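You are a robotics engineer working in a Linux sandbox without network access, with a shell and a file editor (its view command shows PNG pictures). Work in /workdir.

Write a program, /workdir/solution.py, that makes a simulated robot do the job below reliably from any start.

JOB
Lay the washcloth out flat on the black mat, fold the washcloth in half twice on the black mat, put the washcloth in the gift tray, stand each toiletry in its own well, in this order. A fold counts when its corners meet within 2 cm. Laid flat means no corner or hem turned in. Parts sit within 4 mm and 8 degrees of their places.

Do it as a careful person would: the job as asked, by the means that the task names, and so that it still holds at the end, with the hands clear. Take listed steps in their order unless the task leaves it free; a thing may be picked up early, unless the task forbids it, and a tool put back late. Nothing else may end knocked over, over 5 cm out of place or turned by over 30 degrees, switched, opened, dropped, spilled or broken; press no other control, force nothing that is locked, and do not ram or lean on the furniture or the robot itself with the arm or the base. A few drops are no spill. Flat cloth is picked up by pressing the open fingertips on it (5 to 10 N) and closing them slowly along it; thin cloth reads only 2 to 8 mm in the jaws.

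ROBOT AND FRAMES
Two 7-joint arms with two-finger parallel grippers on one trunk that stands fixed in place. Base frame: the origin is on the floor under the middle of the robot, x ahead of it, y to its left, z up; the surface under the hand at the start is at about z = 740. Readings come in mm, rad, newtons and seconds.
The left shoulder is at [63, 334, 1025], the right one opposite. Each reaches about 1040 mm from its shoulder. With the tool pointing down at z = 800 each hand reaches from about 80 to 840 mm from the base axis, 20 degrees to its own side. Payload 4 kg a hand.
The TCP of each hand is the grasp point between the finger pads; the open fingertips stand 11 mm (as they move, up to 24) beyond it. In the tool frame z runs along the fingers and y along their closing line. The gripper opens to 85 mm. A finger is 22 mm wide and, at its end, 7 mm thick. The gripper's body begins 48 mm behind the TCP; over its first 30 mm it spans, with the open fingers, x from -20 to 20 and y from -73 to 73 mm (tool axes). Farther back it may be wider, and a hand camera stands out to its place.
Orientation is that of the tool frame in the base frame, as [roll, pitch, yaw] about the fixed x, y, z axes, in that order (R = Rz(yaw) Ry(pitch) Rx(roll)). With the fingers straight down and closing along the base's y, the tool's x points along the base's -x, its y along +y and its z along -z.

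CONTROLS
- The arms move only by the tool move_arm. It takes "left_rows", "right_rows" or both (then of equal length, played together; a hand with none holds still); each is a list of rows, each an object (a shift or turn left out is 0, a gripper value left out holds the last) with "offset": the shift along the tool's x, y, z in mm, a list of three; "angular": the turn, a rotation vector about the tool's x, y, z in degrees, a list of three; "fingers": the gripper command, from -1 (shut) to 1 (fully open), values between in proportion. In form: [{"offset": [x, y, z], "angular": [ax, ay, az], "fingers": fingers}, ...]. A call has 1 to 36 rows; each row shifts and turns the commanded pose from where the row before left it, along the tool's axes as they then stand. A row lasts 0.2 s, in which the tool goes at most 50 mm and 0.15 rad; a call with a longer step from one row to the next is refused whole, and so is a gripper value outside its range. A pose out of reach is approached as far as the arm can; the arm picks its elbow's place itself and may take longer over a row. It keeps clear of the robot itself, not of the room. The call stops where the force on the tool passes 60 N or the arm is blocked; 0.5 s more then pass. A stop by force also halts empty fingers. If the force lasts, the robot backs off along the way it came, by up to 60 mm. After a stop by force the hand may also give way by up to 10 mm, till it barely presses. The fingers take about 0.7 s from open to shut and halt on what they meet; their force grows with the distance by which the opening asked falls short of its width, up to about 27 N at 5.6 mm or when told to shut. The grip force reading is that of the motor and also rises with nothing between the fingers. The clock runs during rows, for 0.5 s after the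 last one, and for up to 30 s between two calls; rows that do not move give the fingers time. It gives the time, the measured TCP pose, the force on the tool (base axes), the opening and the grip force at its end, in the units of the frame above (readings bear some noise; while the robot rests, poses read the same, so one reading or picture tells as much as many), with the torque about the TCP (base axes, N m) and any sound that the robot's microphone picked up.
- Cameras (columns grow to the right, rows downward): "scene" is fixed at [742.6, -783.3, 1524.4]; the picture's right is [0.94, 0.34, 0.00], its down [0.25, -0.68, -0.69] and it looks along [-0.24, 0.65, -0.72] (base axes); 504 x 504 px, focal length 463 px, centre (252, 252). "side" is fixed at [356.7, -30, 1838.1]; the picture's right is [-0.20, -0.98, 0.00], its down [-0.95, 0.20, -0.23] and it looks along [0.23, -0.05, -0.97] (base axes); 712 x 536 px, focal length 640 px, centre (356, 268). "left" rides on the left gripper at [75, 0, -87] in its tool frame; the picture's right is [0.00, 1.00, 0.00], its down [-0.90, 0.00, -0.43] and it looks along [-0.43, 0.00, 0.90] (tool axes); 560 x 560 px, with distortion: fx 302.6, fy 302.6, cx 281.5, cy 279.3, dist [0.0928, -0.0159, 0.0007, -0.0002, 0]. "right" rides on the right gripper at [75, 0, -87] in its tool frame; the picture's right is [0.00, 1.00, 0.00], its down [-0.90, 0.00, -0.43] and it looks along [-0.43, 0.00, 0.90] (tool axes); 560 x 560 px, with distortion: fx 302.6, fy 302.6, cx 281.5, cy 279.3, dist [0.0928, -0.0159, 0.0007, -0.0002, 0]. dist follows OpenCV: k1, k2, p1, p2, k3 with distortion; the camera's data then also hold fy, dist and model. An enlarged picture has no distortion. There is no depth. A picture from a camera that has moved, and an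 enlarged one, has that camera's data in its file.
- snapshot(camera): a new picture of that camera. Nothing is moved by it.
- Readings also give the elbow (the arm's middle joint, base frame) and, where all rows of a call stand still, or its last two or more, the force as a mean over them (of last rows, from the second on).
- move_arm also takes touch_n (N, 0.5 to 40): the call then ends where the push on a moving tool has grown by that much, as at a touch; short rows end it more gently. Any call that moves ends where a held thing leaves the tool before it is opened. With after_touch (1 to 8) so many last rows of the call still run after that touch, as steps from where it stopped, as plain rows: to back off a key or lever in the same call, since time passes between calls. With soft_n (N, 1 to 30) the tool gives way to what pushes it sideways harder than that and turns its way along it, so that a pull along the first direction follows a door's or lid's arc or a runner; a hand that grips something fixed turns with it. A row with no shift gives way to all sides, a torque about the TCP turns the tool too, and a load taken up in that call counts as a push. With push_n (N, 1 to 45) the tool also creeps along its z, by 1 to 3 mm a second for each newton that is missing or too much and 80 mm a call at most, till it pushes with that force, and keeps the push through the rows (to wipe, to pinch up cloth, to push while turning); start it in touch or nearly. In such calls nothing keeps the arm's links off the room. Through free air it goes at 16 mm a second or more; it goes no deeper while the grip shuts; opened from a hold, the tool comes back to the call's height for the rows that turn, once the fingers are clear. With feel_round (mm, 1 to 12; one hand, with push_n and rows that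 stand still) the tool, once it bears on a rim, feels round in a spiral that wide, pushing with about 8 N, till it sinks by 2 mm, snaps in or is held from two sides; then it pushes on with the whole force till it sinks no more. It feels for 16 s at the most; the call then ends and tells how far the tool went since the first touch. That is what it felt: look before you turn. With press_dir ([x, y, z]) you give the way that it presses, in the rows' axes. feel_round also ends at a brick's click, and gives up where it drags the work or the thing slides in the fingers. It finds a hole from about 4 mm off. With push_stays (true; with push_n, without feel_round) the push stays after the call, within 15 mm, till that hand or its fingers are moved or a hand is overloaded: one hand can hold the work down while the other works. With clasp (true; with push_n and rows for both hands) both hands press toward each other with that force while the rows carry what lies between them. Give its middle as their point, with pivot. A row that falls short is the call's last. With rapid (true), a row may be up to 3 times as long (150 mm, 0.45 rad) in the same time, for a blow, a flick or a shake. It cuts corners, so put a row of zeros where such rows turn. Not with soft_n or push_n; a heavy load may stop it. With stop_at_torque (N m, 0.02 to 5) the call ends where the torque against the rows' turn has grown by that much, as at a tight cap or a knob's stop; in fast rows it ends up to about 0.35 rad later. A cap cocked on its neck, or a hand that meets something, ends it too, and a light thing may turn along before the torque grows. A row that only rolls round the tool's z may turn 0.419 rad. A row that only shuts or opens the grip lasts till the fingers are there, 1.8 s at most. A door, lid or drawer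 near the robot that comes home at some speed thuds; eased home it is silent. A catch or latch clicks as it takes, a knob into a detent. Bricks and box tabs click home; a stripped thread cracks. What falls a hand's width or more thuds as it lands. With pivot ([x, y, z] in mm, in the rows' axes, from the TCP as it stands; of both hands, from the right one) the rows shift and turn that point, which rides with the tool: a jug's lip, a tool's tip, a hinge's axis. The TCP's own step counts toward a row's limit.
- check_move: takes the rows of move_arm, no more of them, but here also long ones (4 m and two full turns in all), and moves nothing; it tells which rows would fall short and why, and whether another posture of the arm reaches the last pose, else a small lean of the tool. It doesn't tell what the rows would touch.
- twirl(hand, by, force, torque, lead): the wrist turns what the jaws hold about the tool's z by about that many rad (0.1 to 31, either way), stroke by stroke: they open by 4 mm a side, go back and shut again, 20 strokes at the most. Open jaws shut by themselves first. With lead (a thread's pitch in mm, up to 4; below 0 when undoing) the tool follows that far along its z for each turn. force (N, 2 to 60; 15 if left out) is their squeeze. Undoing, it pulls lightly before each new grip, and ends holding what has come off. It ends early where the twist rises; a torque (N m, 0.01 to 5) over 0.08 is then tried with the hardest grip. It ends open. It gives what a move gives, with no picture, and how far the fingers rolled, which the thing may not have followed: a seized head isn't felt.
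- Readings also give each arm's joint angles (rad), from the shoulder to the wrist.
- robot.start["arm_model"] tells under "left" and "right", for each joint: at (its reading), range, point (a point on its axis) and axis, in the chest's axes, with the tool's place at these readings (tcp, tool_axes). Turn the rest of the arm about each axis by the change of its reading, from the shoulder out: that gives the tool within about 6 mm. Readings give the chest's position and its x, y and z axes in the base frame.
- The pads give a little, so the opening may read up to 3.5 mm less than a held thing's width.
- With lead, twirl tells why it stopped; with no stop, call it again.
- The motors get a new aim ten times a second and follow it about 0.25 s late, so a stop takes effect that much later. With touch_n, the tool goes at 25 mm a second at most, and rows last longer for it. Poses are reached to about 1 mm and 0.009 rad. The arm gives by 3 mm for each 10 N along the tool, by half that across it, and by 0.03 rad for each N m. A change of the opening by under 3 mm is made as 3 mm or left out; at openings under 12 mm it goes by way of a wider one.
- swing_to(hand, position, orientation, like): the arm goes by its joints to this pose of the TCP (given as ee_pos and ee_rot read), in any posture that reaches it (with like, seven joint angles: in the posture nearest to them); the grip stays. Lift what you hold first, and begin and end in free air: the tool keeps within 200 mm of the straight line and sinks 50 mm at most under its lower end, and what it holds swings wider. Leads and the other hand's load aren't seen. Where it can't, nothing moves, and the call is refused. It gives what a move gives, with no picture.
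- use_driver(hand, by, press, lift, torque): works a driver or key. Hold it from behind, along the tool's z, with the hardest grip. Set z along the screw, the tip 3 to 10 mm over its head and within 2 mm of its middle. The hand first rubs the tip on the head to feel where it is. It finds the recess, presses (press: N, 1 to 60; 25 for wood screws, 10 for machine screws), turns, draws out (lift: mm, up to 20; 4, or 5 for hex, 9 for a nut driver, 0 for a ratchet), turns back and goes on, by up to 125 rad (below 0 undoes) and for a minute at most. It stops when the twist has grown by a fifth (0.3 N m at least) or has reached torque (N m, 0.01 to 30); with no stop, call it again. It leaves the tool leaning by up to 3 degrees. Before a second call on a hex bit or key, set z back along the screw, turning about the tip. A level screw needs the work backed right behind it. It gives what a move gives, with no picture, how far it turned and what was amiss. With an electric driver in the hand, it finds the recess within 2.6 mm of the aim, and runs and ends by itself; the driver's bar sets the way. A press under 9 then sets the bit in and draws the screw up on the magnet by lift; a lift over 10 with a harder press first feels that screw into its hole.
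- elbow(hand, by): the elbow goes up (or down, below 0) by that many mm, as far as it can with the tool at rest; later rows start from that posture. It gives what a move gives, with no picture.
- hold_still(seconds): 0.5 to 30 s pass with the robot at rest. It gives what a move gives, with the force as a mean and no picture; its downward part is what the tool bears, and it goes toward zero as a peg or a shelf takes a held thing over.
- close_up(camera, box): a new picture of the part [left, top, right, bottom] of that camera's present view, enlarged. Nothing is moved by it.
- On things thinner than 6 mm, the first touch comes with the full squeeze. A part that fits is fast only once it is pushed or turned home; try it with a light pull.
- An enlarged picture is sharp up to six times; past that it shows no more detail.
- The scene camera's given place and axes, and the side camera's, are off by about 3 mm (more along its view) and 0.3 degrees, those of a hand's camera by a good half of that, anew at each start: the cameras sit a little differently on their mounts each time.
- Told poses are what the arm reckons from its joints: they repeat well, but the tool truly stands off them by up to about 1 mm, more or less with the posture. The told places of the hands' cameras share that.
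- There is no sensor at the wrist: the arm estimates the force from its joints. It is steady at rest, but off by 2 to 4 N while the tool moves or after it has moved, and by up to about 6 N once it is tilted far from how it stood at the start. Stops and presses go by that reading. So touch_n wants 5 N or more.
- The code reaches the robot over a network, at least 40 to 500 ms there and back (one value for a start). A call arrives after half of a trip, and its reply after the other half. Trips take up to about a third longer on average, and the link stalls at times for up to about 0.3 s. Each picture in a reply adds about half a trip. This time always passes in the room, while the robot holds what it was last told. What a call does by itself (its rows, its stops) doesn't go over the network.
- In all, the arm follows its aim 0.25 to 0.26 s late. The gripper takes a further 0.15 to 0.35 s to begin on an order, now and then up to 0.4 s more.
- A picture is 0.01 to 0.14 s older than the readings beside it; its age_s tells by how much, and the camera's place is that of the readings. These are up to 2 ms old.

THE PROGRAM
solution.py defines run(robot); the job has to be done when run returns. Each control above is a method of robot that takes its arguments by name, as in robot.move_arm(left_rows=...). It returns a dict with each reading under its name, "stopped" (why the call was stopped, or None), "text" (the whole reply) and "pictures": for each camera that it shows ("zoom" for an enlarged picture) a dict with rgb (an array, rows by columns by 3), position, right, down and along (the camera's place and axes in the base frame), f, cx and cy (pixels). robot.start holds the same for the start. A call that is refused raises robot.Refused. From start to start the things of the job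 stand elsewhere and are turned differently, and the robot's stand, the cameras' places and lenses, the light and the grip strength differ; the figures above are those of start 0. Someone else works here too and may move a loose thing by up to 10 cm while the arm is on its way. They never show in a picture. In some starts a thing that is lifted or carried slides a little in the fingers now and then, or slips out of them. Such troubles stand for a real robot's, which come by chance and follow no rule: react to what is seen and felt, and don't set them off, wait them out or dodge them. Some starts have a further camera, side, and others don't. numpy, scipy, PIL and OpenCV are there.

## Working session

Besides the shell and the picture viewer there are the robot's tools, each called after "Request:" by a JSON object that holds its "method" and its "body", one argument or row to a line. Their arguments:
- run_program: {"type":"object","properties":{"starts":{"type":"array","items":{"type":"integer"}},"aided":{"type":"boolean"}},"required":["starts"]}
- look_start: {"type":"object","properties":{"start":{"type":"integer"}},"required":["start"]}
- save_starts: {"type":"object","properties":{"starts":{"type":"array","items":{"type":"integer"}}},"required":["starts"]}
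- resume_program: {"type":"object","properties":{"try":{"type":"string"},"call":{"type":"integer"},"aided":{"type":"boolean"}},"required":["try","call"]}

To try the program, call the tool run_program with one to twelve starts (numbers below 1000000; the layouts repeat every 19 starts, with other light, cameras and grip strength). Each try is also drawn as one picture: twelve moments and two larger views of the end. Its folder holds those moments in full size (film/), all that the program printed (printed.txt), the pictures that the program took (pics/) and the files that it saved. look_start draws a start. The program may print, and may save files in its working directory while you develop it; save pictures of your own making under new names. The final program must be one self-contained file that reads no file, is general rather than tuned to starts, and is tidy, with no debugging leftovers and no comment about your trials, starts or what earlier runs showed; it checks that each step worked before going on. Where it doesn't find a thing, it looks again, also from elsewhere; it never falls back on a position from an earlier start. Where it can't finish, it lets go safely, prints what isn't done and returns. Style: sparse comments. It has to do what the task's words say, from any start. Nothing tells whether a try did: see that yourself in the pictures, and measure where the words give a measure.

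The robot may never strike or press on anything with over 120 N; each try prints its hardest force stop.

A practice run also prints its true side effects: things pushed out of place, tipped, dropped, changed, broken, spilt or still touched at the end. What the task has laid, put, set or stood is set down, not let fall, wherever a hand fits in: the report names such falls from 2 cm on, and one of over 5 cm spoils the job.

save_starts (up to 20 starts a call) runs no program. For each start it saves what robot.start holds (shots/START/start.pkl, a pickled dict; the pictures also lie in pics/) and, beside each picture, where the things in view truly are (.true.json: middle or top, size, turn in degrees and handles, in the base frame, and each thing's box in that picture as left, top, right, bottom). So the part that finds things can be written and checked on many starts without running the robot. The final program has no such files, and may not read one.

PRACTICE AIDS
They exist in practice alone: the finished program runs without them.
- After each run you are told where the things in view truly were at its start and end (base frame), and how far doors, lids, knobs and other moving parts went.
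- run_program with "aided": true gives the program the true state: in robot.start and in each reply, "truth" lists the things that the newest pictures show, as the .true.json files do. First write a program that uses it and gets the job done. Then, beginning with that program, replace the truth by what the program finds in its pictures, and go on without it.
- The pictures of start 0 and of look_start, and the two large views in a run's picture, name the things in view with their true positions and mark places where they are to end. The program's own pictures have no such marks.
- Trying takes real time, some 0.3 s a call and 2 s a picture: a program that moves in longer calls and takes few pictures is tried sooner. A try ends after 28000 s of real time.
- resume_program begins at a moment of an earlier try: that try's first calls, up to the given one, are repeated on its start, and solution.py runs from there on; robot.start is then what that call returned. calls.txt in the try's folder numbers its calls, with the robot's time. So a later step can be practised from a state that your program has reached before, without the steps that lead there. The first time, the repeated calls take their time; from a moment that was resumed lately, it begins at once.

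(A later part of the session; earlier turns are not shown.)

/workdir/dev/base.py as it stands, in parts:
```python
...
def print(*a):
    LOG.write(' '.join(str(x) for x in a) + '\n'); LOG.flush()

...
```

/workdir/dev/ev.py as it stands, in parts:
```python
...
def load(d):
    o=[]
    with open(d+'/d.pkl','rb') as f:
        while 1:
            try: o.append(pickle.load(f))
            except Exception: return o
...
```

```bash
cd /workdir; cat src/a_motion.py; cat src/z_run.py
```

```text
import copy
import functools
import itertools

import cv2
import numpy as np
from scipy import ndimage, optimize, spatial
from scipy.spatial.transform import Rotation as Rot

HANDS = ('left', 'right')
SIDE = {'left': 1.0, 'right': -1.0}
OTHER = {'left': 'right', 'right': 'left'}
UP = np.array([0.0, 0.0, 1.0])
UPPER_ARM, FOREARM, WRIST = 420.8, 314.4, 309.5
OPEN = 85.0
TABLE = 740.0


class Trouble(Exception):
    """A step did not work."""


# ---------------------------------------------------------------- geometry

def vec(*a):
    return np.array(a, float)


def at(p, z):
    return vec(p[0], p[1], z)


def norm(v):
    return float(np.linalg.norm(v))


def unit(v):
    return np.asarray(v, float) / max(norm(v), 1e-9)


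def heading(v):
    return float(np.degrees(np.arctan2(v[1], v[0])))


def toward(deg):
    return vec(np.cos(np.radians(deg)), np.sin(np.radians(deg)), 0)


def wrap(deg, period=360):
    return (deg + period / 2) % period - period / 2


def turn(axis, deg):
    return Rot.from_rotvec(unit(axis) * np.radians(deg)).as_matrix()


def down(yaw):
    """Fingers straight down, the camera on the side that `yaw` points to."""
    return turn(UP, yaw) @ np.diag([1.0, -1.0, -1.0])


def lean(R, way, deg):
    """Tips the tool so that the fingers point more along the level direction `way`."""
    return turn(np.cross(way, UP), deg) @ R


def tip_length(opening):
    """How far the fingertips stand beyond the TCP."""
    return np.sqrt(57.15 ** 2 - (opening / 2 - 6) ** 2) - 32.8


def tcp(tip, R, opening=0.0):
    return tip - tip_length(opening) * R[:, 2]


def square(centre, half, yaw=0.0):
    return np.array([centre + toward(yaw + a) * half * np.sqrt(2) for a in (45, 135, 225, 315)])


def shoulder(hand):
    return vec(60, 332 * SIDE[hand], 1025)


def zyz(M):
    return (np.arctan2(M[1, 2], M[0, 2]), np.arccos(np.clip(M[2, 2], -1, 1)), np.arctan2(M[2, 1], -M[2, 0]))


def posture(hand, p, R):
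    """Joint angles with the elbow up for a tool pose, or None if it is too far."""
    span = p - WRIST * R[:, 2] - shoulder(hand)
    d = norm(span)
    if not 250 < d < UPPER_ARM + FOREARM - 3:
        return None
    azimuth = np.arctan2(span[1], span[0])
    bend = np.arccos((d * d - UPPER_ARM ** 2 - FOREARM ** 2) / (2 * UPPER_ARM * FOREARM))
    upper = np.arccos(span[2] / d) - np.arctan2(FOREARM * np.sin(bend), UPPER_ARM + FOREARM * np.cos(bend))
    ca, sa, cf, sf = np.cos(azimuth), np.sin(azimuth), np.cos(upper + bend), np.sin(upper + bend)
    forearm = np.array([[ca * cf, -sa, ca * sf], [sa * cf, ca, sa * sf], [-sf, 0, cf]])
    a, b, c = zyz(forearm.T @ R * vec(-1, -1, 1))
    s = SIDE[hand]
    return vec(-s * azimuth, upper, 0, bend, s * a, b, s * c)


def ease(hand, p, R, roll=True):
    """Roughly the radians left to the nearest joint limit; below 0 the pose is to be avoided."""
    q = posture(hand, p, R)
    if q is None:
        return -0.5 - abs(norm(p - WRIST * R[:, 2] - shoulder(hand)) - 500) / 500
    return min(q[1] + 0.1, q[3] - 0.3, 2.45 - q[3], 1.98 - q[5], q[5] * np.cos(q[4]) - 0.3, 2.7 - abs(q[6]) * roll)


def within_reach(hand, tip, R):
    """The pose with the shut fingertips at `tip`, leaned away from R no more than the arm needs."""
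    outward = at(tip - shoulder(hand), 0)
    leans = {deg: lean(R, outward, deg) for deg in range(-40, 51, 2)}
    best = max(leans, key=lambda deg: min(0.06, ease(hand, tcp(tip, leans[deg]), leans[deg], False)) - abs(deg) / 2000)
    return tcp(tip, leans[best]), leans[best]


def gap(left, right):
    """Roughly the free space between the two arms with the hands at these poses."""
    places = [(0, 0, 0), (0, 35, -60), (0, -35, -60), (70, 0, -100), (0, 0, -130), (0, 0, -200), (0, 0, -WRIST)]
    radii = vec(15, 30, 30, 35, 48, 48, 65, 60, 60, 60)
    balls = []
    for hand, (p, R) in zip(HANDS, (left, right)):
        points = p + np.array(places) @ R.T
        elbow = (points[-1] + shoulder(hand)) / 2 + UP * 200
        balls.append(np.vstack([points, np.linspace(points[-1], elbow, 4)[1:]]))
    return (np.linalg.norm(balls[0][:, None] - balls[1], axis=2) - radii[:, None] - radii).min()


def clearance(points, pose, opening, camera=True):
    """How far each point is from the hand at this pose."""
    w, tip = opening / 2, tip_length(opening)
    boxes = np.array([[(-11, w, -48), (11, w + 8, tip)], [(-13, w, -48), (13, w + 20, tip - 18)],
                      [(-20, w, -48), (20, w + 33, tip - 36)], [(-20, 0, -78), (20, 73, -48)],
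                      [(-45, 0, -300), (45, 50, -78)]] + [[(45, 0, -128), (100, 50, -72)]] * camera)
    local = (points - pose[0]) @ pose[1]
    local[..., 1] = np.abs(local[..., 1])
    local = local[..., None, :]
    return np.linalg.norm(local - np.clip(local, boxes[:, 0], boxes[:, 1]), axis=-1).min(-1)


def between(a, b, step=35.0, spin=0.13, rows=1):
    """Poses (p, R, opening) along the straight way from pose a to pose b."""
    shift = b[0] - a[0]
    rotation = Rot.from_matrix(a[1].T @ b[1]).as_rotvec()
    n = max(rows, int(np.ceil(norm(shift) / step)), int(np.ceil(norm(rotation) / spin)))
    opening = b[2] if len(b) > 2 else None
    return [(a[0] + shift * k / n, a[1] @ Rot.from_rotvec(rotation * k / n).as_matrix(), opening)
            for k in range(1, n + 1)]


def rows_of(start, poses):
    """The rows for move_arm that lead from a pose through further ones."""
    p, R = start
    rows = []
    for q, Q, opening in poses:
        row = {'offset': (R.T @ (q - p)).tolist(), 'angular': Rot.from_matrix(R.T @ Q).as_rotvec(degrees=True).tolist()}
        if opening is not None:
            row['fingers'] = float(np.clip(2 * opening / OPEN - 1, -1, 1))
        rows.append(row)
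        p, R = q, Q
    return rows


# ---------------------------------------------------------------- pictures

class View:
    """A picture with its camera."""

    def __init__(self, picture):
        self.rgb = picture['rgb']
        self.origin = np.array(picture['position'], float)
        self.axes = np.array([unit(picture[k]) for k in ('right', 'down', 'along')])
        self.focal = vec(picture['f'], picture.get('fy', picture['f']))
        self.centre = vec(picture['cx'], picture['cy']) - 0.5
        self.dist = np.array(picture.get('dist', np.zeros(5)), float)
        self.size = vec(self.rgb.shape[1], self.rgb.shape[0])

    def adjusted(self, error):
        """The same picture with its camera shifted (mm) and turned (degrees) along its own axes."""
        view = copy.copy(self)
        view.origin = self.origin + error[:3] @ self.axes
        view.axes = Rot.from_rotvec(error[3:], degrees=True).as_matrix() @ self.axes
        return view

    def distort(self, xy):
        k1, k2, p1, p2, k3 = self.dist
        x, y = xy[..., 0], xy[..., 1]
        r = np.minimum(x * x + y * y, 2.5)
        gain = 1 + r * (k1 + r * (k2 + r * k3))
        return np.stack([x * gain + 2 * p1 * x * y + p2 * (r + 2 * x * x),
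                         y * gain + 2 * p2 * x * y + p1 * (r + 2 * y * y)], -1)

    def project(self, points):
        c = (np.asarray(points, float) - self.origin) @ self.axes.T
        return self.distort(np.clip(c[..., :2] / np.maximum(c[..., 2:], 1e-3), -9, 9)) * self.focal + self.centre

    def rays(self, pixels):
        seen = (np.asarray(pixels, float) - self.centre) / self.focal
        xy = seen.copy()
        for _ in range(10):
            xy += seen - self.distort(xy)
        return np.concatenate([xy, np.ones_like(xy[..., :1])], -1) @ self.axes

    def on_plane(self, pixels, z):
        d = self.rays(pixels)
        return self.origin + d * ((z - self.origin[2]) / np.minimum(d[..., 2:], -1e-3))

    def inside(self, pixels, margin=0):
        return np.all((pixels >= margin) & (pixels <= self.size - 1 - margin), -1)

    def sample(self, image, points):
        """Values of `image`, laid out like this picture, at a grid of places in the room."""
        uv = self.project(points).astype(np.float32)
        return cv2.remap(image, uv[..., 0], uv[..., 1], cv2.INTER_LINEAR)


# ---------------------------------------------------------------- the robot

class Rig:
    """Moves in base-frame poses and keeps the latest readings."""

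    def __init__(self, robot):
        self.robot = robot
        self.state = dict(robot.start)
        pictures = robot.start.get('pictures') or {}
        self.mounts = {hand: (View(pictures[hand]), *self.pose(hand)) for hand in HANDS if hand in pictures}
        self.errors = {hand: (np.zeros(6), np.zeros(3)) for hand in HANDS}

    def call(self, name, **arguments):
        try:
            reply = getattr(self.robot, name)(**arguments)
        except self.robot.Refused as refusal:
            raise Trouble(f'{name} was refused: {refusal}')
        self.state.update(reply)
        note(self, name, reply)  # DEV
        return reply

    def pose(self, hand):
        return (np.array(self.state[hand + '_ee_pos'], float),
                Rot.from_euler('xyz', self.state[hand + '_ee_rot']).as_matrix())

    def tip(self, hand):
        p, R = self.pose(hand)
        return p + tip_length(0) * R[:, 2]

    def width(self, hand):
        return self.state[hand + '_width']

    def force(self, hand):
        return np.array(self.state[hand + '_force'], float)

    def play(self, paths, **options):
        """Runs each hand's list of poses; False if the move was stopped or fell short."""
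        n = max(len(path) for path in paths.values())
        paths = {hand: path + path[-1:] * (n - len(path)) for hand, path in paths.items()}
        for first in range(0, max(1, n - 1), 35):
            part = {hand: path[first:first + 36] for hand, path in paths.items()}
            reply = self.call('move_arm', **{h + '_rows': rows_of(self.pose(h), part[h]) for h in part}, **options)
            log_miss(self, part)  # DEV
            if reply['stopped'] or any(norm(self.pose(h)[0] - part[h][-1][0]) > 12 for h in part):
                return False
        return True

    def move(self, goals, step=35.0, **options):
        """Takes each hand straight through its list of poses, the hands keeping time with each other."""
        last = {hand: self.pose(hand) for hand in goals}
        paths = {hand: [] for hand in goals}
        for stage in zip(*goals.values()):
            n = max(len(between(last[hand], goal, step)) for hand, goal in zip(goals, stage))
            for hand, goal in zip(goals, stage):
                paths[hand] += between(last[hand], goal, step, rows=n)
                last[hand] = goal
        return self.play(paths, **options)

    def go(self, hand, p, R=None, opening=None, step=35.0, **options):
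        return self.move({hand: [(p, self.pose(hand)[1] if R is None else R, opening)]}, step, **options)

    def fingers(self, hands, opening):
        self.call('move_arm', **{hand + '_rows': [{'fingers': 2 * opening / OPEN - 1}] for hand in hands})

    def route(self, hand, p, R, opening, step=45.0):
        """A straight way that turns the wrist the way round that its last joint allows."""
        start, S = self.pose(hand)
        axis = np.cross(S[:, 2], R[:, 2])
        tilt = unit(axis) * np.arctan2(norm(axis), S[:, 2] @ R[:, 2])
        rest = (Rot.from_rotvec(tilt).as_matrix() @ S).T @ R
        wanted = self.roll_to(hand, p, R)
        roll = wanted + wrap(np.arctan2(rest[1, 0], rest[0, 0]) - wanted, 2 * np.pi)
        n = max(1, int(np.ceil(norm(p - start) / step)), int(np.ceil(np.hypot(roll, norm(tilt)) / 0.145)))
        return [(start + (p - start) * s,
                 Rot.from_rotvec(tilt * s).as_matrix() @ S @ Rot.from_rotvec(UP * roll * s).as_matrix(), opening)
                for s in np.arange(1, n + 1) / n]

    def roll_to(self, hand, p, R):
        q = posture(hand, p, R)
        return 0.0 if q is None else SIDE[hand] * (q[6] - self.state[hand + '_joint angles'][6])

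    def swing(self, hand, p, R):
        """Goes by the joints, which also brings a cramped arm back to its usual posture."""
        like = posture(hand, p, R)
        try:
            return like is not None and not self.call(
                'swing_to', hand=hand, position=p.tolist(), like=like.tolist(),
                orientation=Rot.from_matrix(R).as_euler('xyz').tolist())['stopped']
        except Trouble:
            log('swing refused')  # DEV
            return False

    def travel(self, goals, opening=None):
        """Takes hands through free air to their poses."""
        for _ in range(2):
            if self.play({hand: self.route(hand, *goal, opening) for hand, goal in goals.items()}):
                break
            if self.state['stopped']:
                return False
        for hand, (p, R) in goals.items():
            q = self.state[hand + '_joint angles']
            cramped = q[5] < 0 or max(abs(q[0]), abs(q[2])) > 2.2 or norm(self.pose(hand)[0] - p) > 12
            if cramped and opening and min(p[2], self.pose(hand)[0][2]) > TABLE + 160:
                self.swing(hand, p, R)
        return all(norm(self.pose(hand)[0] - p) < 12 for hand, (p, R) in goals.items())

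    def rise(self, hands, z):
        low = {hand: self.pose(hand) for hand in hands if self.pose(hand)[0][2] < z - 5}
        if low:
            self.move({hand: [(at(p, z), R)] for hand, (p, R) in low.items()})

    def corrected(self, hand, picture):
        on_mount, in_room = self.errors[hand]
        view = View(picture).adjusted(on_mount)
        view.origin -= in_room
        keep(self, hand, view)  # DEV
        return view

    def snap(self, hand):
        return self.corrected(hand, self.call('snapshot', camera=hand)['pictures'][hand])

    def camera(self, hand, p, R):
        """The hand's camera as it stands at this pose of the tool."""
        if hand not in self.mounts:
            self.mounts[hand] = (self.snap(hand), *self.pose(hand))
        known, q, Q = self.mounts[hand]
        view = copy.copy(known)
        view.origin = p + R @ Q.T @ (known.origin - q)
        view.axes = known.axes @ Q @ R.T
        return view

    def zoom(self, hand, points):
        """An enlarged picture, by the hand's camera, of these points."""
        view = self.camera(hand, *self.pose(hand))
        uv = view.project(points)
        half = int(np.clip((uv.max(0) - uv.min(0)).max() / 2, 40, view.size.min() / 2))
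        centre = np.clip((uv.max(0) + uv.min(0)) / 2, half, view.size - half).astype(int)
        box = [int(v) for v in (*(centre - half), *(centre + half))]
        return self.corrected(hand, self.call('close_up', camera=hand, box=box)['pictures']['zoom'])

    def unhidden(self, hand, view, points):
        """Which of the points this hand leaves in sight."""
        rays = points - view.origin
        rays /= np.linalg.norm(rays, axis=1, keepdims=True)
        depths = norm(self.pose(hand)[0] - view.origin) * np.linspace(0.4, 1.4, 40)
        steps = view.origin + rays[:, None] * depths[:, None]
        return clearance(steps, self.pose(hand), self.width(hand), False).min(1) > 3

    def calibrate(self, hand, poses, sight):
        """Learns the camera's errors; `sight` gives the site in a view and which of its edge points show."""
        sightings, reached = [], []
        for pose in poses:
            self.travel({hand: pose}, OPEN)
            view = self.snap(hand)
            site, shown = sight(view)
            if site is None:
                return False
            sightings.append((view, site, shown))
            reached.append(self.pose(hand))
        on_mount = mount_error(sightings)
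        if on_mount is None:
            return False
        offsets = np.concatenate([view.origin - p for (view, _, _), (p, _) in zip(sightings, reached)])
        in_room = np.linalg.lstsq(np.vstack([np.c_[R, np.eye(3, 2)] for _, R in reached]), offsets, rcond=None)[0][3:]
        log('INROOM', in_room)  # DEV
        self.errors[hand] = on_mount, at(in_room, 0)
        return True

    def vantage(self, hand, target, eye, yaws=(0, 90, -90, 180)):
        """A pose from which the camera, at or near `eye`, sees the target clear of the fingers."""
        mount = self.camera(hand, np.zeros(3), np.eye(3)).origin
        home = unit(at(shoulder(hand) - eye, 0))
        choices = []
        for yaw, pull in itertools.product(yaws, (0, 40, -40, 80, -80, 120, 170, 230, 300)):
            place = eye + home * pull
            ray, wanted = down(yaw) @ unit(vec(-0.14, 0, 1)), unit(target - place)
            axis = np.cross(ray, wanted)
            R = turn(axis, np.degrees(np.arcsin(norm(axis)))) @ down(yaw)
            p = place - R @ mount
            choices.append((5 * min(0.12, ease(hand, p, R)) - abs(pull) / 800 - abs(self.roll_to(hand, p, R)) / 15, p, R))
        return max(choices, key=lambda choice: choice[0])[1:]


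# ---------------------------------------------------------------- the job

def run(robot):
    rig = Rig(robot)
    packer = Packer(rig)
    folder = Folder(rig, packer)
    undone = ['folding the washcloth and putting it in the tray', 'standing the toiletries in their wells']
    try:
        folder.find_mat()
        folder.park('left')
        packer.tray = Tray(*folder.spot(0, -(MAT[1] + TRAY[1]) / 2, 0)[:2], folder.mat.yaw)
        packer.find_tray()
        packer.calibrate()
        if not folder.pack():
            print('Not done: the corners of the folded washcloth are more than 2 cm apart.')
        undone.pop(0)
        packer.pack()
    except Trouble as trouble:
        print(f'Not done: {"; ".join(undone)} ({trouble}).')
    rig.rise(HANDS, SAFE_Z)
```

```bash
cd /workdir; cat src/d_itemvis.py; cat dev/t_plan2.py; cat dev/t_plan3.py; cat dev/mk.sh dev/final.sh
```

```text
# ---------------------------------------------------------------- seeing the toiletries

# Hue and its tolerance in degrees, and the least strength, in the plane of `chroma`.
COLOURS = {'gold': (-78, 25, 0.3), 'orange': (-31, 21, 0.22), 'blue': (136, 25, 0.11),
           'purple': (66, 22, 0.14), 'green': (-144, 25, 0.14)}
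# The parts from the foot up: colour, radius or half sides, bottom, top.
PARTS = {'toner bottle': (('blue', 16, 0, 72), ('gold', 10.3, 72, 90)),
         'cream jar': (('white', 21, 0, 28), ('gold', 20.3, 28, 40)),
         'soap carton': (('green', (12, 24), 0, 50),),
         'serum bottle': (('orange', 12.5, 0, 52), ('gold', 7.5, 52, 76)),
         'balm stick': (('purple', 9, 0, 41), ('gold', 8.7, 41, 62))}


class Colours(dict):
    """For each colour, how much each pixel of a view has it, from 0 to 1; under 'white', the log brightness."""

    def __init__(self, view, cast):
        super().__init__()
        self.view = view
        rgb = cv2.GaussianBlur(view.rgb.astype(np.float32), (0, 0), 0.7)
        red, blue = chroma(rgb)
        red, blue = red - cast[0], blue - cast[1]
        hue, strength = np.degrees(np.arctan2(blue, red)), np.hypot(red, blue)
        hue += 12 * np.clip((rgb[..., 0] - 180) / 75, 0, 1) * (blue < -0.3)  # bright orange pales toward yellow
        for name, (wanted, tolerance, least) in COLOURS.items():
            self[name] = (np.clip((tolerance - np.abs(wrap(hue - wanted))) / 8 + 0.5, 0, 1)
                          * np.clip((strength / least - 1) * 1.7 + 0.5, 0, 1)).astype(np.float32)
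        self['white'] = np.log(rgb[..., 1] + 10)
        self['gold'][self.glare(rgb)] = 1

    def glare(self, rgb):
        """Small round patches where a cap mirrors a lamp."""
        bright = (rgb[..., 0] > max(215, 0.93 * rgb[..., 0].max())) & (rgb[..., 1] > 195)
        _, labels, stats, _ = cv2.connectedComponentsWithStats(np.uint8(bright), connectivity=4)
        extent = stats[:, 2:4].max(1)
        small = extent * (self.view.origin[2] - TABLE - 60) / self.view.focal[0] < 60
        return bright & (small & (stats[:, cv2.CC_STAT_AREA] > 0.25 * extent ** 2))[labels]


@functools.lru_cache(None)
def rims(size, low, high):
    return np.vstack([ring(size, z, pitch=3 if np.isscalar(size) else 99)[0] for z in (low, high)])


class Thing:
    """A toiletry: the middle of its foot, its axes with z from foot to top, and how much of it a well hides."""

    def __init__(self, name, foot, R, hidden=0.0):
        self.name, self.foot, self.R, self.hidden = name, foot, R, hidden
        self.parts = [(colour, size, max(low, hidden), high) for colour, size, low, high in PARTS[name]]
        self.main = next(part for part in self.parts if part[0] != 'white')
        self.height = self.parts[-1][3]
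        self.middle = self.point(self.height / 2)
        self.round = np.isscalar(self.main[1])
        self.size = np.r_[2 * np.broadcast_to(self.parts[0][1], 2), self.height]
        self.upright = R[2, 2] > 0.98
        self.score = self.quality = 0.0

    def point(self, height):
        return self.foot + self.R[:, 2] * height

    def moved(self, shift, rotation=np.eye(3)):
        """Shifted, and turned about its middle."""
        R = rotation @ self.R
        return Thing(self.name, self.middle + shift - R[:, 2] * self.height / 2, R, self.hidden)

    def resting(self, floor):
        return self.moved(UP * (floor - self.lowest()))

    def carried(self, before, after):
        """Where it is once the hand that holds it has gone from one pose to another."""
        rotation = after[1] @ before[1].T
        return Thing(self.name, after[0] + rotation @ (self.foot - before[0]), rotation @ self.R)

    def surface(self):
        rings = [ring(size, z, pitch=6)[0] for _, size, low, high in self.parts for z in np.linspace(low, high, 5)]
        return self.foot + np.vstack(rings) @ self.R.T

    def lowest(self):
        return self.foot[2] + min(np.vstack([rims(*part[1:]) for part in self.parts]) @ self.R[2])

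    def hulls(self, view):
        return [cv2.convexHull(view.project(self.foot + rims(*part[1:]) @ self.R.T).astype(np.float32))[:, 0]
                for part in self.parts]

    def match(self, colours):
        """How well the parts' outlines divide their colours from the rest of the picture, up to 1."""
        view = colours.view
        scale = view.focal[0] / max(60, (self.middle - view.origin) @ view.axes[2])
        offsets = np.maximum(vec(0.4, 0.9, 1.8, 3.5) * scale, vec(0.7, 1.2, 1.8, 2.5))
        total = 0.0
        for (colour, *_), hull in zip(self.parts, self.hulls(view)):
            sides = np.roll(hull, -1, 0) - hull
            lengths = np.linalg.norm(sides, axis=1) + 1e-6
            run = np.r_[0, np.cumsum(lengths)]
            marks = (np.arange(120) + 0.5) * run[-1] / 120
            k = np.searchsorted(run, marks) - 1
            along = sides[k] / lengths[k, None]
            points = hull[k] + along * (marks - run[k])[:, None]
            probes = np.float32(points + np.r_[-offsets, offsets][:, None, None] * along[:, ::-1] * (1, -1))
            values = cv2.remap(colours[colour], probes[..., 0], probes[..., 1], cv2.INTER_LINEAR,
                               borderMode=cv2.BORDER_REPLICATE)
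            steps = (values[:4] - values[4:]) * view.inside(points)
            total += np.minimum(2 * np.abs(steps[:2]), 0.3).mean() if colour == 'white' else steps.mean()
        return total / len(self.parts)

    def coverage(self, colours):
        """For each coloured part, how much more of its colour lies where it shows than just round it."""
        view = colours.view
        hulls = self.hulls(view)
        margin = int(np.ceil(3 * view.focal[0] / norm(self.middle - view.origin)))
        labels = np.zeros(view.rgb.shape[:2], np.uint8)
        from_top = (view.origin - self.point(self.parts[0][3])) @ self.R[:, 2] > 0
        for k in range(len(hulls))[::1 if from_top else -1]:
            cv2.fillConvexPoly(labels, np.int32(hulls[k] * 16), k + 1, shift=4)
        found = []
        for k, (colour, *_) in enumerate(self.parts):
            inside = labels == k + 1
            around = (cv2.dilate(np.uint8(inside), None, iterations=margin) > 0) & ~inside
            if colour != 'white':
                found.append(colours[colour][inside].mean() - colours[colour][around].mean() if around.any() else 0.0)
        return found


def fit_thing(thing, sights, shifts, turns=(), step=4.0, finest=0.12):
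    """Climbs to the pose that matches best, shifting along and turning about the given axes."""
    def score(candidate):
        return np.mean([candidate.match(colours) for colours in sights])

    def nudged(amounts):
        shift = sum((a * axis for a, axis in zip(amounts, shifts)), np.zeros(3))
        spin = sum((a * axis for a, axis in zip(amounts[len(shifts):], turns)), np.zeros(3))
        return thing.moved(shift, Rot.from_rotvec(spin / 28).as_matrix())

    turns = [axis for axis in turns if not (thing.round and abs(axis @ thing.R[:, 2]) > 0.95)]
    n = len(shifts) + len(turns)
    amounts = np.zeros(n)
    for size in (step, -step / 2):
        amounts = optimize.minimize(lambda v: -score(nudged(v)), amounts, method='Nelder-Mead', options={
            'initial_simplex': amounts + size * np.vstack([np.zeros(n), np.eye(n)]), 'xatol': finest, 'fatol': 1}).x
    best = nudged(amounts)
    best.score = score(best)
    best.quality = np.mean([best.coverage(colours) for colours in sights], 0).min()
    return best


def patches(colours, name):
    """The middles of the patches that have the main colour of this toiletry."""
    colour = next(part[0] for part in PARTS[name] if part[0] != 'white')
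    _, _, stats, middles = cv2.connectedComponentsWithStats(np.uint8(colours[colour] > 0.5))
    sizes = stats[:, cv2.CC_STAT_AREA] * ((colours.view.origin[2] - TABLE) / colours.view.focal[0]) ** 2
    return [middles[k] for k in np.argsort(-sizes) if k and 40 < sizes[k] < 12000][:16]


def attitudes(name):
    """The ways the toiletry can stand or lie."""
    yaws = [turn(UP, yaw) for yaw in range(0, 360, 15)]
    lying = [R @ turn((0, 1, 0), 90) for R in yaws]
    if np.isscalar(PARTS[name][0][1]):
        return [np.eye(3)] + lying + [turn((0, 1, 0), 180)] * (PARTS[name][0][0] == 'white')
    return yaws[:12] + lying[:12]


LEANS = [turn(UP, yaw) @ turn((0, 1, 0), tilt) for yaw in range(0, 360, 30) for tilt in (30, 60, 120)]


def search_thing(name, sights, ways, floors, turns=(UP,)):
    """Poses the toiletry may have, resting in one of `ways` at one of the heights `floors`, the best first."""
    guesses = []
    for R, floor in itertools.product(ways, floors):
        model = Thing(name, np.zeros(3), R).resting(floor)
        centre = model.point(np.mean(model.main[2:]))
        for colours in sights:
            if name not in colours:
                colours[name] = patches(colours, name)
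            for pixel in colours[name]:
                place = colours.view.on_plane(pixel, centre[2])
                behind = unit(at(place - colours.view.origin, 0)) * (14 if R[2, 2] < -0.5 else 0)
                thing = model.moved(place + behind - centre)
                guesses.append((np.mean([thing.match(c) for c in sights]), thing))
    guesses.sort(key=lambda guess: -guess[0])
    found = []
    for kind in (1, 0, -1):
        found += [fit_thing(thing, sights, np.eye(3)[:2 + (len(floors) > 1)], turns, finest=0.25)
                  for thing in [thing for _, thing in guesses if round(thing.R[2, 2]) == kind][:5]]
    log('SEARCH', name, *[(t.middle, t.R[2, 2], t.score, t.quality) for t in sorted(found, key=lambda t: -t.score)[:1]])  # DEV
    return sorted(filter(convincing, found), key=lambda thing: -thing.score)


def convincing(thing):
    return thing.quality > (0.64 if thing.main is thing.parts[-1] and thing.R[2, 2] > -0.5 else 0.35)


def read_label(carton, sights):
    """The carton's pose, turned so that the longer line of its print is the upper one."""
    view = max((colours.view for colours in sights), key=lambda v: abs(unit(v.origin - carton.middle) @ carton.R[:, 0]))
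    face = carton.middle + carton.R[:, 0] * np.sign((view.origin - carton.middle) @ carton.R[:, 0]) * carton.size[0] / 2
    steps = np.arange(-21.5, 21.6, 0.25)
    readings = []
    for quarter in (0, 90):
        turned = carton.moved(0, turn(carton.R[:, 0], quarter))
        light = view.sample(view.rgb[..., 1].astype(np.float32),
                            face + steps[:, None, None] * turned.R[:, 2] + steps[:, None] * turned.R[:, 1])
        light = ndimage.gaussian_filter(light, (1.5, 3)) + 1
        ink = np.maximum(0.98 - light / ndimage.grey_closing(light, (33, 1)), 0)
        bands = ndimage.uniform_filter1d(ink, 20, 0)
        upper, lower = max(zip(bands[72:], bands), key=lambda lines: min(line.sum() for line in lines))
        lengths = [(line > 0.4 * line[40:-40].mean()).sum() for line in (upper, lower)]
        readings.append((min(upper.sum(), lower.sum()), quarter + 180 * (lengths[0] < lengths[1])))
        log('LABEL', readings[-1], lengths)  # DEV
    return carton.moved(0, turn(carton.R[:, 0], max(readings)[1]))
import sys,time,os; os.chdir('/tmp'); sys.path.insert(0,'/workdir')
from solution import *
import solution as S
from multiprocessing import Pool
class R: pass
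def one(a):
    tx,ty,n,x,y,yaw=a
    p=Packer(R()); p.tray=Tray(tx,ty,0); p.placed=set(PARTS)-{n}
    t=Thing(n,p.tray.spot(x,y,TABLE),turn(UP,yaw)@turn((0,1,0),90)).resting(TABLE); t=t.moved(at(p.tray.spot(x,y,0)-t.middle,0))
    h=[]; L=[]
    S.log=lambda *a: L.append(a)
    for j in range(1,5):
      p.things={n:t}
      try: pose,w,t2=p.plan_righting(t)
      except Trouble: j='X%d'%j; break
      h.append((p.tray.local(t.middle)[:2].astype(int).tolist(), int(heading(t.R[:,2])), round(t.R[2,2],2), int(w), np.round(L[-1][1:],1).tolist())); t=t2
      if t.upright: break
    else: j='L'
    return j,a,h
rng=np.random.default_rng(0); A=[]
for tx,ty in ((376,-190),(426,-90),(476,-40),(526,-240),(576,-140),(626,-290)):
  for k in range(20):
    n=list(PARTS)[k%5]
    while 1:
        x,y=rng.uniform(-130,290),rng.uniform(-270,0)
        if not (abs(x)<185 and y>-155): break
    A.append((tx,ty,n,int(x),int(y),int(rng.uniform(0,360))))
import collections
o=Pool(os.cpu_count()).map(one,A)
print(collections.Counter(r[0] for r in o))
for r in o:
    if r[0] not in (1,2): print(*r)
import sys,time,os; os.chdir('/tmp'); sys.path.insert(0,'/workdir')
from solution import *
class R: pass
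for tx,ty,n,x,y,yaw in ((376,-190,'balm stick',-20,-175,-60),):
    p=Packer(R()); p.tray=Tray(tx,ty,0); p.placed=set(PARTS)-{n}
    t=Thing(n,p.tray.spot(x,y,TABLE),turn(UP,yaw)@turn((0,1,0),90)).resting(TABLE); t=t.moved(at(p.tray.spot(x,y,0)-t.middle,0))
    p.things={n:t}; ob=p.surroundings(t)
    for pose,w in p.side_holds(t):
        if w<40 and pose[1][:,2]@t.R[:,2]<-0.5:
            print(np.round(pose[0]),np.round(pose[1][:,2],2),'camup %.2f'%pose[1][2,0],'ease %.2f %.2f'%(ease(HAND,*pose),ease(HAND,*raised(pose,70))),'tab %.0f'%(pose[0][2] + min(np.array([(100, 0, -72), (-45, 0, -78)]) @ pose[1][2]) - TABLE - 8),'clear %.0f'%clearance(ob,pose,w+12).min())
cd /workdir; cat src/[a-y]*.py dev/shim.py $1 > solution.py; python3 -m py_compile solution.py; date
cd /workdir; python3 dev/final.py; python3 -m py_compile solution.py; grep -n -E "[^.]\blog\(|\bP\[|DEV|imwrite|truth|_N\[" solution.py; python3 dev/lint.py; wc -l solution.py; date
```

```bash
cd /workdir; ls shots | head -30; ls runs | tail -14; python3 - <<'E'
import json,glob
for s in range(19):
    f=glob.glob(f'shots/{s}/pics/*scene.true.json')
    if not f: continue
    d=json.load(open(f[0]))
    if s==0: print(json.dumps(d)[:3000])
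E
```

```text
0
1
10
11
12
13
14
15
16
17
18
19
2
3
4
5
6
7
8
9
033_start63
033_start64
034_start58
034_start64
034_start65
034_start66
034_start67
034_start68
034_start69
034_start70
034_start71
034_start72
034_start73
034_start74
{"time_s": 0.0, "things": [{"name": "washcloth", "centre": [533.0, 50.0, 768.0], "corners": [[455.0, 121.0, 757.0], [572.0, -81.0, 745.0], [621.0, -20.0, 783.0], [571.0, 128.0, 763.0]], "top_z": 807.0, "own_corners": [[538.0, 116.0, 749.0], [492.0, 31.0, 745.0], [572.0, -81.0, 745.0], [579.0, 120.0, 745.0]], "lies_open": 0.29, "box": [260, 186, 318, 258]}, {"name": "gift tray", "top": [486.0, -240.0, 746.0], "size": [194.0, 176.0], "yaw": -90.0}, {"name": "toner bottle", "centre": [477.0, -466.0, 785.0], "size": [32.0, 32.0, 90.0], "yaw": 88.0, "tilt": 0, "foot_top_z": [740.0, 830.0], "box": [156, 363, 180, 402]}, {"name": "cream jar", "centre": [679.0, -408.0, 760.0], "size": [42.0, 42.0, 40.0], "yaw": 4.0, "tilt": 0, "foot_top_z": [740.0, 780.0], "box": [276, 380, 301, 413]}, {"name": "soap carton", "centre": [774.0, -454.0, 765.0], "size": [24.0, 48.0, 50.0], "yaw": -64.0, "tilt": 0, "foot_top_z": [740.0, 790.0], "box": [318, 424, 354, 453]}, {"name": "serum bottle", "centre": [480.0, -380.0, 778.0], "size": [25.0, 25.0, 76.0], "yaw": -102.0, "tilt": 0, "foot_top_z": [740.0, 816.0], "box": [183, 330, 199, 361]}, {"name": "balm stick", "centre": [390.0, -376.0, 771.0], "size": [18.0, 18.0, 62.0], "yaw": -16.0, "tilt": 0, "foot_top_z": [740.0, 802.0], "box": [142, 318, 156, 343]}, {"name": "purple colour pan", "centre": [496.0, -570.0, 744.0], "size": [28.0, 28.0, 8.0], "yaw": -103.0, "tilt": 0, "foot_top_z": [740.0, 748.0], "box": [140, 440, 164, 465]}, {"name": "pink colour pan", "centre": [416.0, -570.0, 744.0], "size": [28.0, 28.0, 8.0],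 "yaw": -96.0, "tilt": 0, "foot_top_z": [740.0, 748.0], "box": [98, 424, 122, 447]}, {"name": "gold grid", "centre": [646.0, -555.0, 744.0], "size": [122.0, 122.0, 8.0], "yaw": -87.0, "tilt": 0, "foot_top_z": [740.0, 748.0], "box": [191, 428, 288, 504]}, {"name": "gift tray", "centre": [526.0, -240.0, 758.0], "size": [210.0, 270.0, 36.0], "yaw": -90.0, "tilt": 0, "foot_top_z": [740.0, 776.0], "box": [158, 247, 317, 368]}, {"name": "blue colour pan", "centre": [476.0, -635.0, 744.0], "size": [28.0, 28.0, 8.0], "yaw": -103.0, "tilt": 0, "foot_top_z": [740.0, 748.0], "box": [108, 474, 134, 501]}, {"name": "cream colour pan", "centre": [536.0, -635.0, 744.0], "size": [28.0, 28.0, 8.0], "yaw": -81.0, "tilt": 0, "foot_top_z": [740.0, 748.0], "box": [145, 490, 167, 504]}, {"name": "brown colour pan", "centre": [416.0, -635.0, 744.0], "size": [28.0, 28.0, 8.0], "yaw": -93.0, "tilt": 0, "foot_top_z": [740.0, 748.0], "box": [75, 462, 101, 487]}, {"name": "palette lid", "centre": [681.0, -770.0, 839.0], "handles": [[713.0, -770.0, 915.0]], "moves": "turns", "axis": [0.0, 1.0, 0.0], "pivot": [651.0, -770.0, 762.0], "now": 112.0, "shut_open": [0.0, 112.0]}, {"name": "palette case", "centre": [573.0, -770.0, 754.0], "size": [122.0, 163.0, 21.0], "yaw": -90.0, "tilt": 0, "foot_top_z": [744.0, 765.0]}]}
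```

View /workdir/start0/pics/000_side.png

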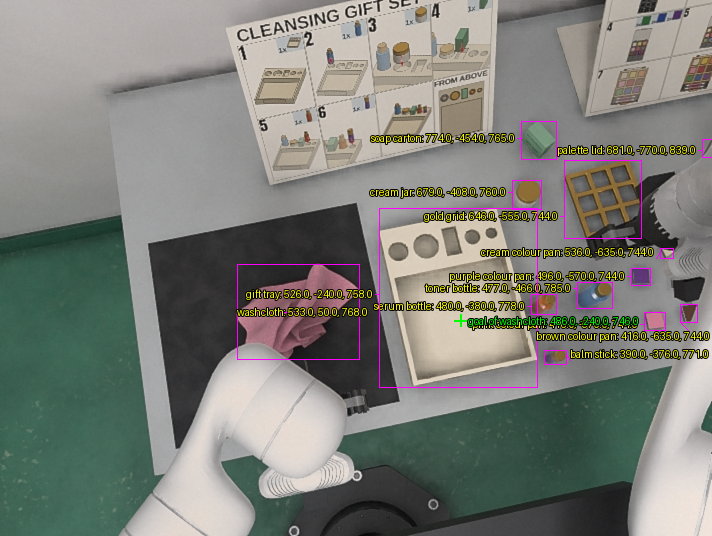

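```bash
cd /workdir; python3 - <<'E'
import json,glob,numpy as np
for s in range(19):
    T={}
    for f in glob.glob(f'shots/{s}/pics/*.true.json'):
        for t in json.load(open(f))['things']:
            if 'centre' in t: T[t['name']]=np.array(t['centre'])
    tr=T['gift tray']
    print(s,tr[:2],{k[:6]:(v-tr)[:2].astype(int).tolist() for k,v in T.items() if k.split()[0] in('gold','toner','soap','serum','balm','pink','purple') or k=='cream jar'})
E
cat dev/sub.py; cat dev/e27.py; cat dev/e28.py
```

```text
0 [ 526. -240.] {'toner ': [-49, -226], 'cream ': [153, -168], 'soap c': [248, -214], 'serum ': [-46, -140], 'balm s': [-136, -136], 'purple': [-30, -330], 'pink c': [-110, -330], 'gold g': [120, -315]}
1 [ 576. -140.] {'toner ': [41, -162], 'cream ': [-63, -168], 'soap c': [149, -153], 'serum ': [3, -260], 'balm s': [-169, -99], 'pink c': [-110, -330], 'purple': [-30, -330]}
2 [426. -90.] {'toner ': [-129, -238], 'cream ': [-72, -170], 'soap c': [266, -56], 'serum ': [16, -259], 'balm s': [-16, -211], 'gold g': [120, -315], 'purple': [-30, -330], 'pink c': [-110, -330]}
3 [426. -90.] {'toner ': [224, -89], 'cream ': [-83, -202], 'soap c': [245, -178], 'serum ': [107, -179], 'balm s': [-15, -219], 'gold g': [120, -315], 'purple': [-30, -330], 'pink c': [-110, -330]}
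4 [ 576. -190.] {'toner ': [116, -177], 'cream ': [6, -148], 'soap c': [236, -131], 'serum ': [11, -229], 'balm s': [-74, -226], 'purple': [-30, -330], 'pink c': [-110, -330], 'gold g': [120, -315]}
5 [ 476. -190.] {'toner ': [209, -90], 'cream ': [37, -160], 'soap c': [138, -153], 'serum ': [-56, -144], 'balm s': [82, -218], 'purple': [-30, -330], 'gold g': [120, -315], 'pink c': [-110, -330]}
6 [ 526. -140.] {'toner ': [55, -153], 'cream ': [-136, -236], 'soap c': [-10, -226], 'serum ': [205, -104], 'balm s': [210, -226], 'purple': [-30, -330], 'pink c': [-110, -330], 'gold g': [120, -315]}
7 [426. -90.] {'toner ': [-144, -172], 'cream ': [-80, -160], 'soap c': [244, -227], 'serum ': [22, -148], 'balm s': [66, -212], 'gold g': [120, -315], 'purple': [-30, -330], 'pink c': [-110, -330]}
8 [426. -90.] {'toner ': [41, -178], 'cream ': [-22, -152], 'soap c': [106, -192], 'serum ': [-100, -142], 'balm s': [-168, -60], 'gold g': [120, -315], 'purple': [-30, -330], 'pink c': [-110, -330]}
9 [ 376. -190.] {'toner ': [140, -171], 'cream ': [221, -156], 'soap c': [52, -141], 'serum ': [-85, -140], 'balm s': [-171, -37], 'gold g': [120, -315], 'purple': [-30, -330], 'pink c': [-110, -330]}
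10 [ 426. -140.] {'toner ': [193, -68], 'cream ': [92, -178], 'soap c': [-59, -180], 'serum ': [13, -198], 'balm s': [-16, -265], 'gold g': [120, -315], 'purple': [-30, -330], 'pink c': [-110, -330]}
11 [ 526. -140.] {'toner ': [142, -210], 'cream ': [11, -270], 'soap c': [269, -172], 'serum ': [-19, -162], 'balm s': [53, -188], 'purple': [-30, -330], 'pink c': [-110, -330], 'gold g': [120, -315]}
12 [476. -90.] {'toner ': [178, -144], 'cream ': [-134, -255], 'soap c': [-111, -188], 'serum ': [7, -256], 'balm s': [228, -187], 'purple': [-30, -330], 'pink c': [-110, -330], 'gold g': [120, -315]}
13 [ 526. -240.] {'toner ': [194, -151], 'cream ': [-120, -141], 'soap c': [10, -156], 'serum ': [-131, -220], 'balm s': [141, -158], 'purple': [-30, -330], 'pink c': [-110, -330], 'gold g': [120, -315]}
14 [ 626. -290.] {'toner ': [188, -147], 'cream ': [-95, -146], 'soap c': [-19, -243], 'serum ': [56, -157], 'balm s': [-96, -233], 'pink c': [-110, -330], 'purple': [-30, -330], 'gold g': [120, -315]}
15 [476. -40.] {'toner ': [85, -199], 'cream ': [-78, -161], 'soap c': [-2, -162], 'serum ': [314, -84], 'balm s': [-109, -238], 'purple': [-30, -330], 'gold g': [120, -315], 'pink c': [-110, -330]}
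16 [ 526. -190.] {'toner ': [245, -70], 'cream ': [-31, -211], 'soap c': [-140, -228], 'serum ': [-132, -138], 'balm s': [-31, -134], 'purple': [-30, -330], 'pink c': [-110, -330], 'gold g': [120, -315]}
17 [ 426. -140.] {'toner ': [185, -84], 'cream ': [229, -214], 'soap c': [-115, -253], 'serum ': [158, -192], 'balm s': [-103, -161], 'purple': [-30, -330], 'gold g': [120, -315], 'pink c': [-110, -330]}
18 [526. -90.] {'toner ': [260, -144], 'cream ': [289, -221], 'soap c': [110, -191], 'serum ': [11, -264], 'balm s': [-132, -210], 'purple': [-30, -330], 'pink c': [-110, -330], 'gold g': [120, -315]}
def sub(f, a, b):
    s = open(f).read(); assert s.count(a) >= 1, (f, a); open(f, 'w').write(s.replace(a, b))
def cut(f, a, b, new):
    s = open(f).read(); i = s.index(a); j = s.index(b, i) if b else len(s); open(f, 'w').write(s[:i] + new + s[j:])
A,B,C,D,E,F,G=['/workdir/src/'+n for n in ('a_motion.py','b_clothvis.py','c_trayvis.py','d_itemvis.py','e_cloth.py','f_items.py','z_run.py')]


# ---------------------------------------------------------------- the job

def run(robot):
    rig = Rig(robot)
    packer = Packer(rig)
    folder = Folder(rig, packer)
    undone = ['folding the washcloth and putting it in the tray', 'standing the toiletries in their wells']
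    try:
        folder.find_mat()
        folder.park('left')
        packer.tray = Tray(*folder.spot(0, -(MAT[1] + TRAY[1]) / 2, 0)[:2], folder.mat.yaw)
        packer.find_tray()
        packer.calibrate()
        if not folder.pack():
            print('Not done: the corners of the folded washcloth are more than 2 cm apart.')
        undone.pop(0)
        packer.pack()
    except Trouble as trouble:
        print(f'Not done: {"; ".join(undone)} ({trouble}).')
    rig.rise(HANDS, SAFE_Z)

_bear = Packer.bear; _DROP = {}
def bear(self, name, poses, **o):
    import sys
    rig = self.rig
    rng = _DROP.setdefault('rng', np.random.default_rng(int(rig.state['t'] * 10)))
    p, R = rig.pose(HAND)
    if name not in _DROP and len(poses) == 1 and norm((poses[0][0] - p)[:2]) > 30 and sys._getframe(1).f_code.co_name == '<lambda>':
        if rng.random() < 0.4:
            _DROP[name] = 1
            s = rng.uniform(0.1, 0.95); q = p + (poses[0][0] - p) * s
            rig.go(HAND, q, step=18)
            rig.go(HAND, q, turn(R[:, 1], rng.choice([-1, 1]) * rng.uniform(12, 30)) @ R)
            rig.fingers([HAND], 80); rig.call('hold_still', seconds=1); log('RESULT DROPPED', name, truth(rig, name) and (self.tray.local(np.array(truth(rig, name)['centre'])), truth(rig, name)['tilt']))
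            raise Trouble('test drop')
    return _bear(self, name, poses, **o)
Packer.bear = bear


# ---------------------------------------------------------------- the job

def run(robot):
    rig = Rig(robot)
    packer = Packer(rig)
    folder = Folder(rig, packer)
    undone = ['folding the washcloth and putting it in the tray', 'standing the toiletries in their wells']
    try:
        folder.find_mat()
        folder.park('left')
        packer.tray = Tray(*folder.spot(0, -(MAT[1] + TRAY[1]) / 2, 0)[:2], folder.mat.yaw)
        packer.find_tray()
        packer.calibrate()
        if not folder.pack():
            print('Not done: the corners of the folded washcloth are more than 2 cm apart.')
        undone.pop(0)
        packer.pack()
    except Trouble as trouble:
        print(f'Not done: {"; ".join(undone)} ({trouble}).')
    rig.rise(HANDS, SAFE_Z)

_bear = Packer.bear; _DROP = {}
def bear(self, name, poses, **o):
    import sys
    rig = self.rig
    rng = _DROP.setdefault('rng', np.random.default_rng(int(rig.state['t'] * 10)))
    p, R = rig.pose(HAND)
    if name not in _DROP and len(poses) == 1 and norm((poses[0][0] - p)[:2]) > 30 and sys._getframe(1).f_code.co_name == '<lambda>':
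        if rng.random() < 0.4:
            _DROP[name] = 1
            s = rng.uniform(0.1, 0.95); q = p + (poses[0][0] - p) * s
            rig.go(HAND, q, step=18)
            rig.go(HAND, q, turn(R[:, 1], rng.choice([-1, 1]) * rng.uniform(12, 30)) @ R)
            rig.fingers([HAND], 80); rig.call('hold_still', seconds=1); log('RESULT DROPPED', name, truth(rig, name) and (self.tray.local(np.array(truth(rig, name)['centre'])), truth(rig, name)['tilt']))
            raise Trouble('test drop')
    return _bear(self, name, poses, **o)
Packer.bear = bear

_carry = Cloth.carry
def carry(self, paths, step=15.0):
    import sys
    if sys._getframe(1).f_code.co_name == 'first_fold' and 'over' not in _DROP:
        _DROP['over'] = 1
        rng = np.random.default_rng(int(self.rig.state['t'] * 10))
        for h in paths:
            d = rng.uniform(8, 28); log('RESULT OVER', h, d)
            paths[h] = [(p - vec(d, 0, 0) * s, R) for (p, R), s in zip(paths[h], (0.12, 0.3, 0.5, 0.7, 0.88, 1))]
    return _carry(self, paths, step)
Cloth.carry = carry
_call = Rig.call
def call(self, name, **a):
    if self.state['t'] > 1150: raise RuntimeError('time cap')
    return _call(self, name, **a)
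Rig.call = call
```

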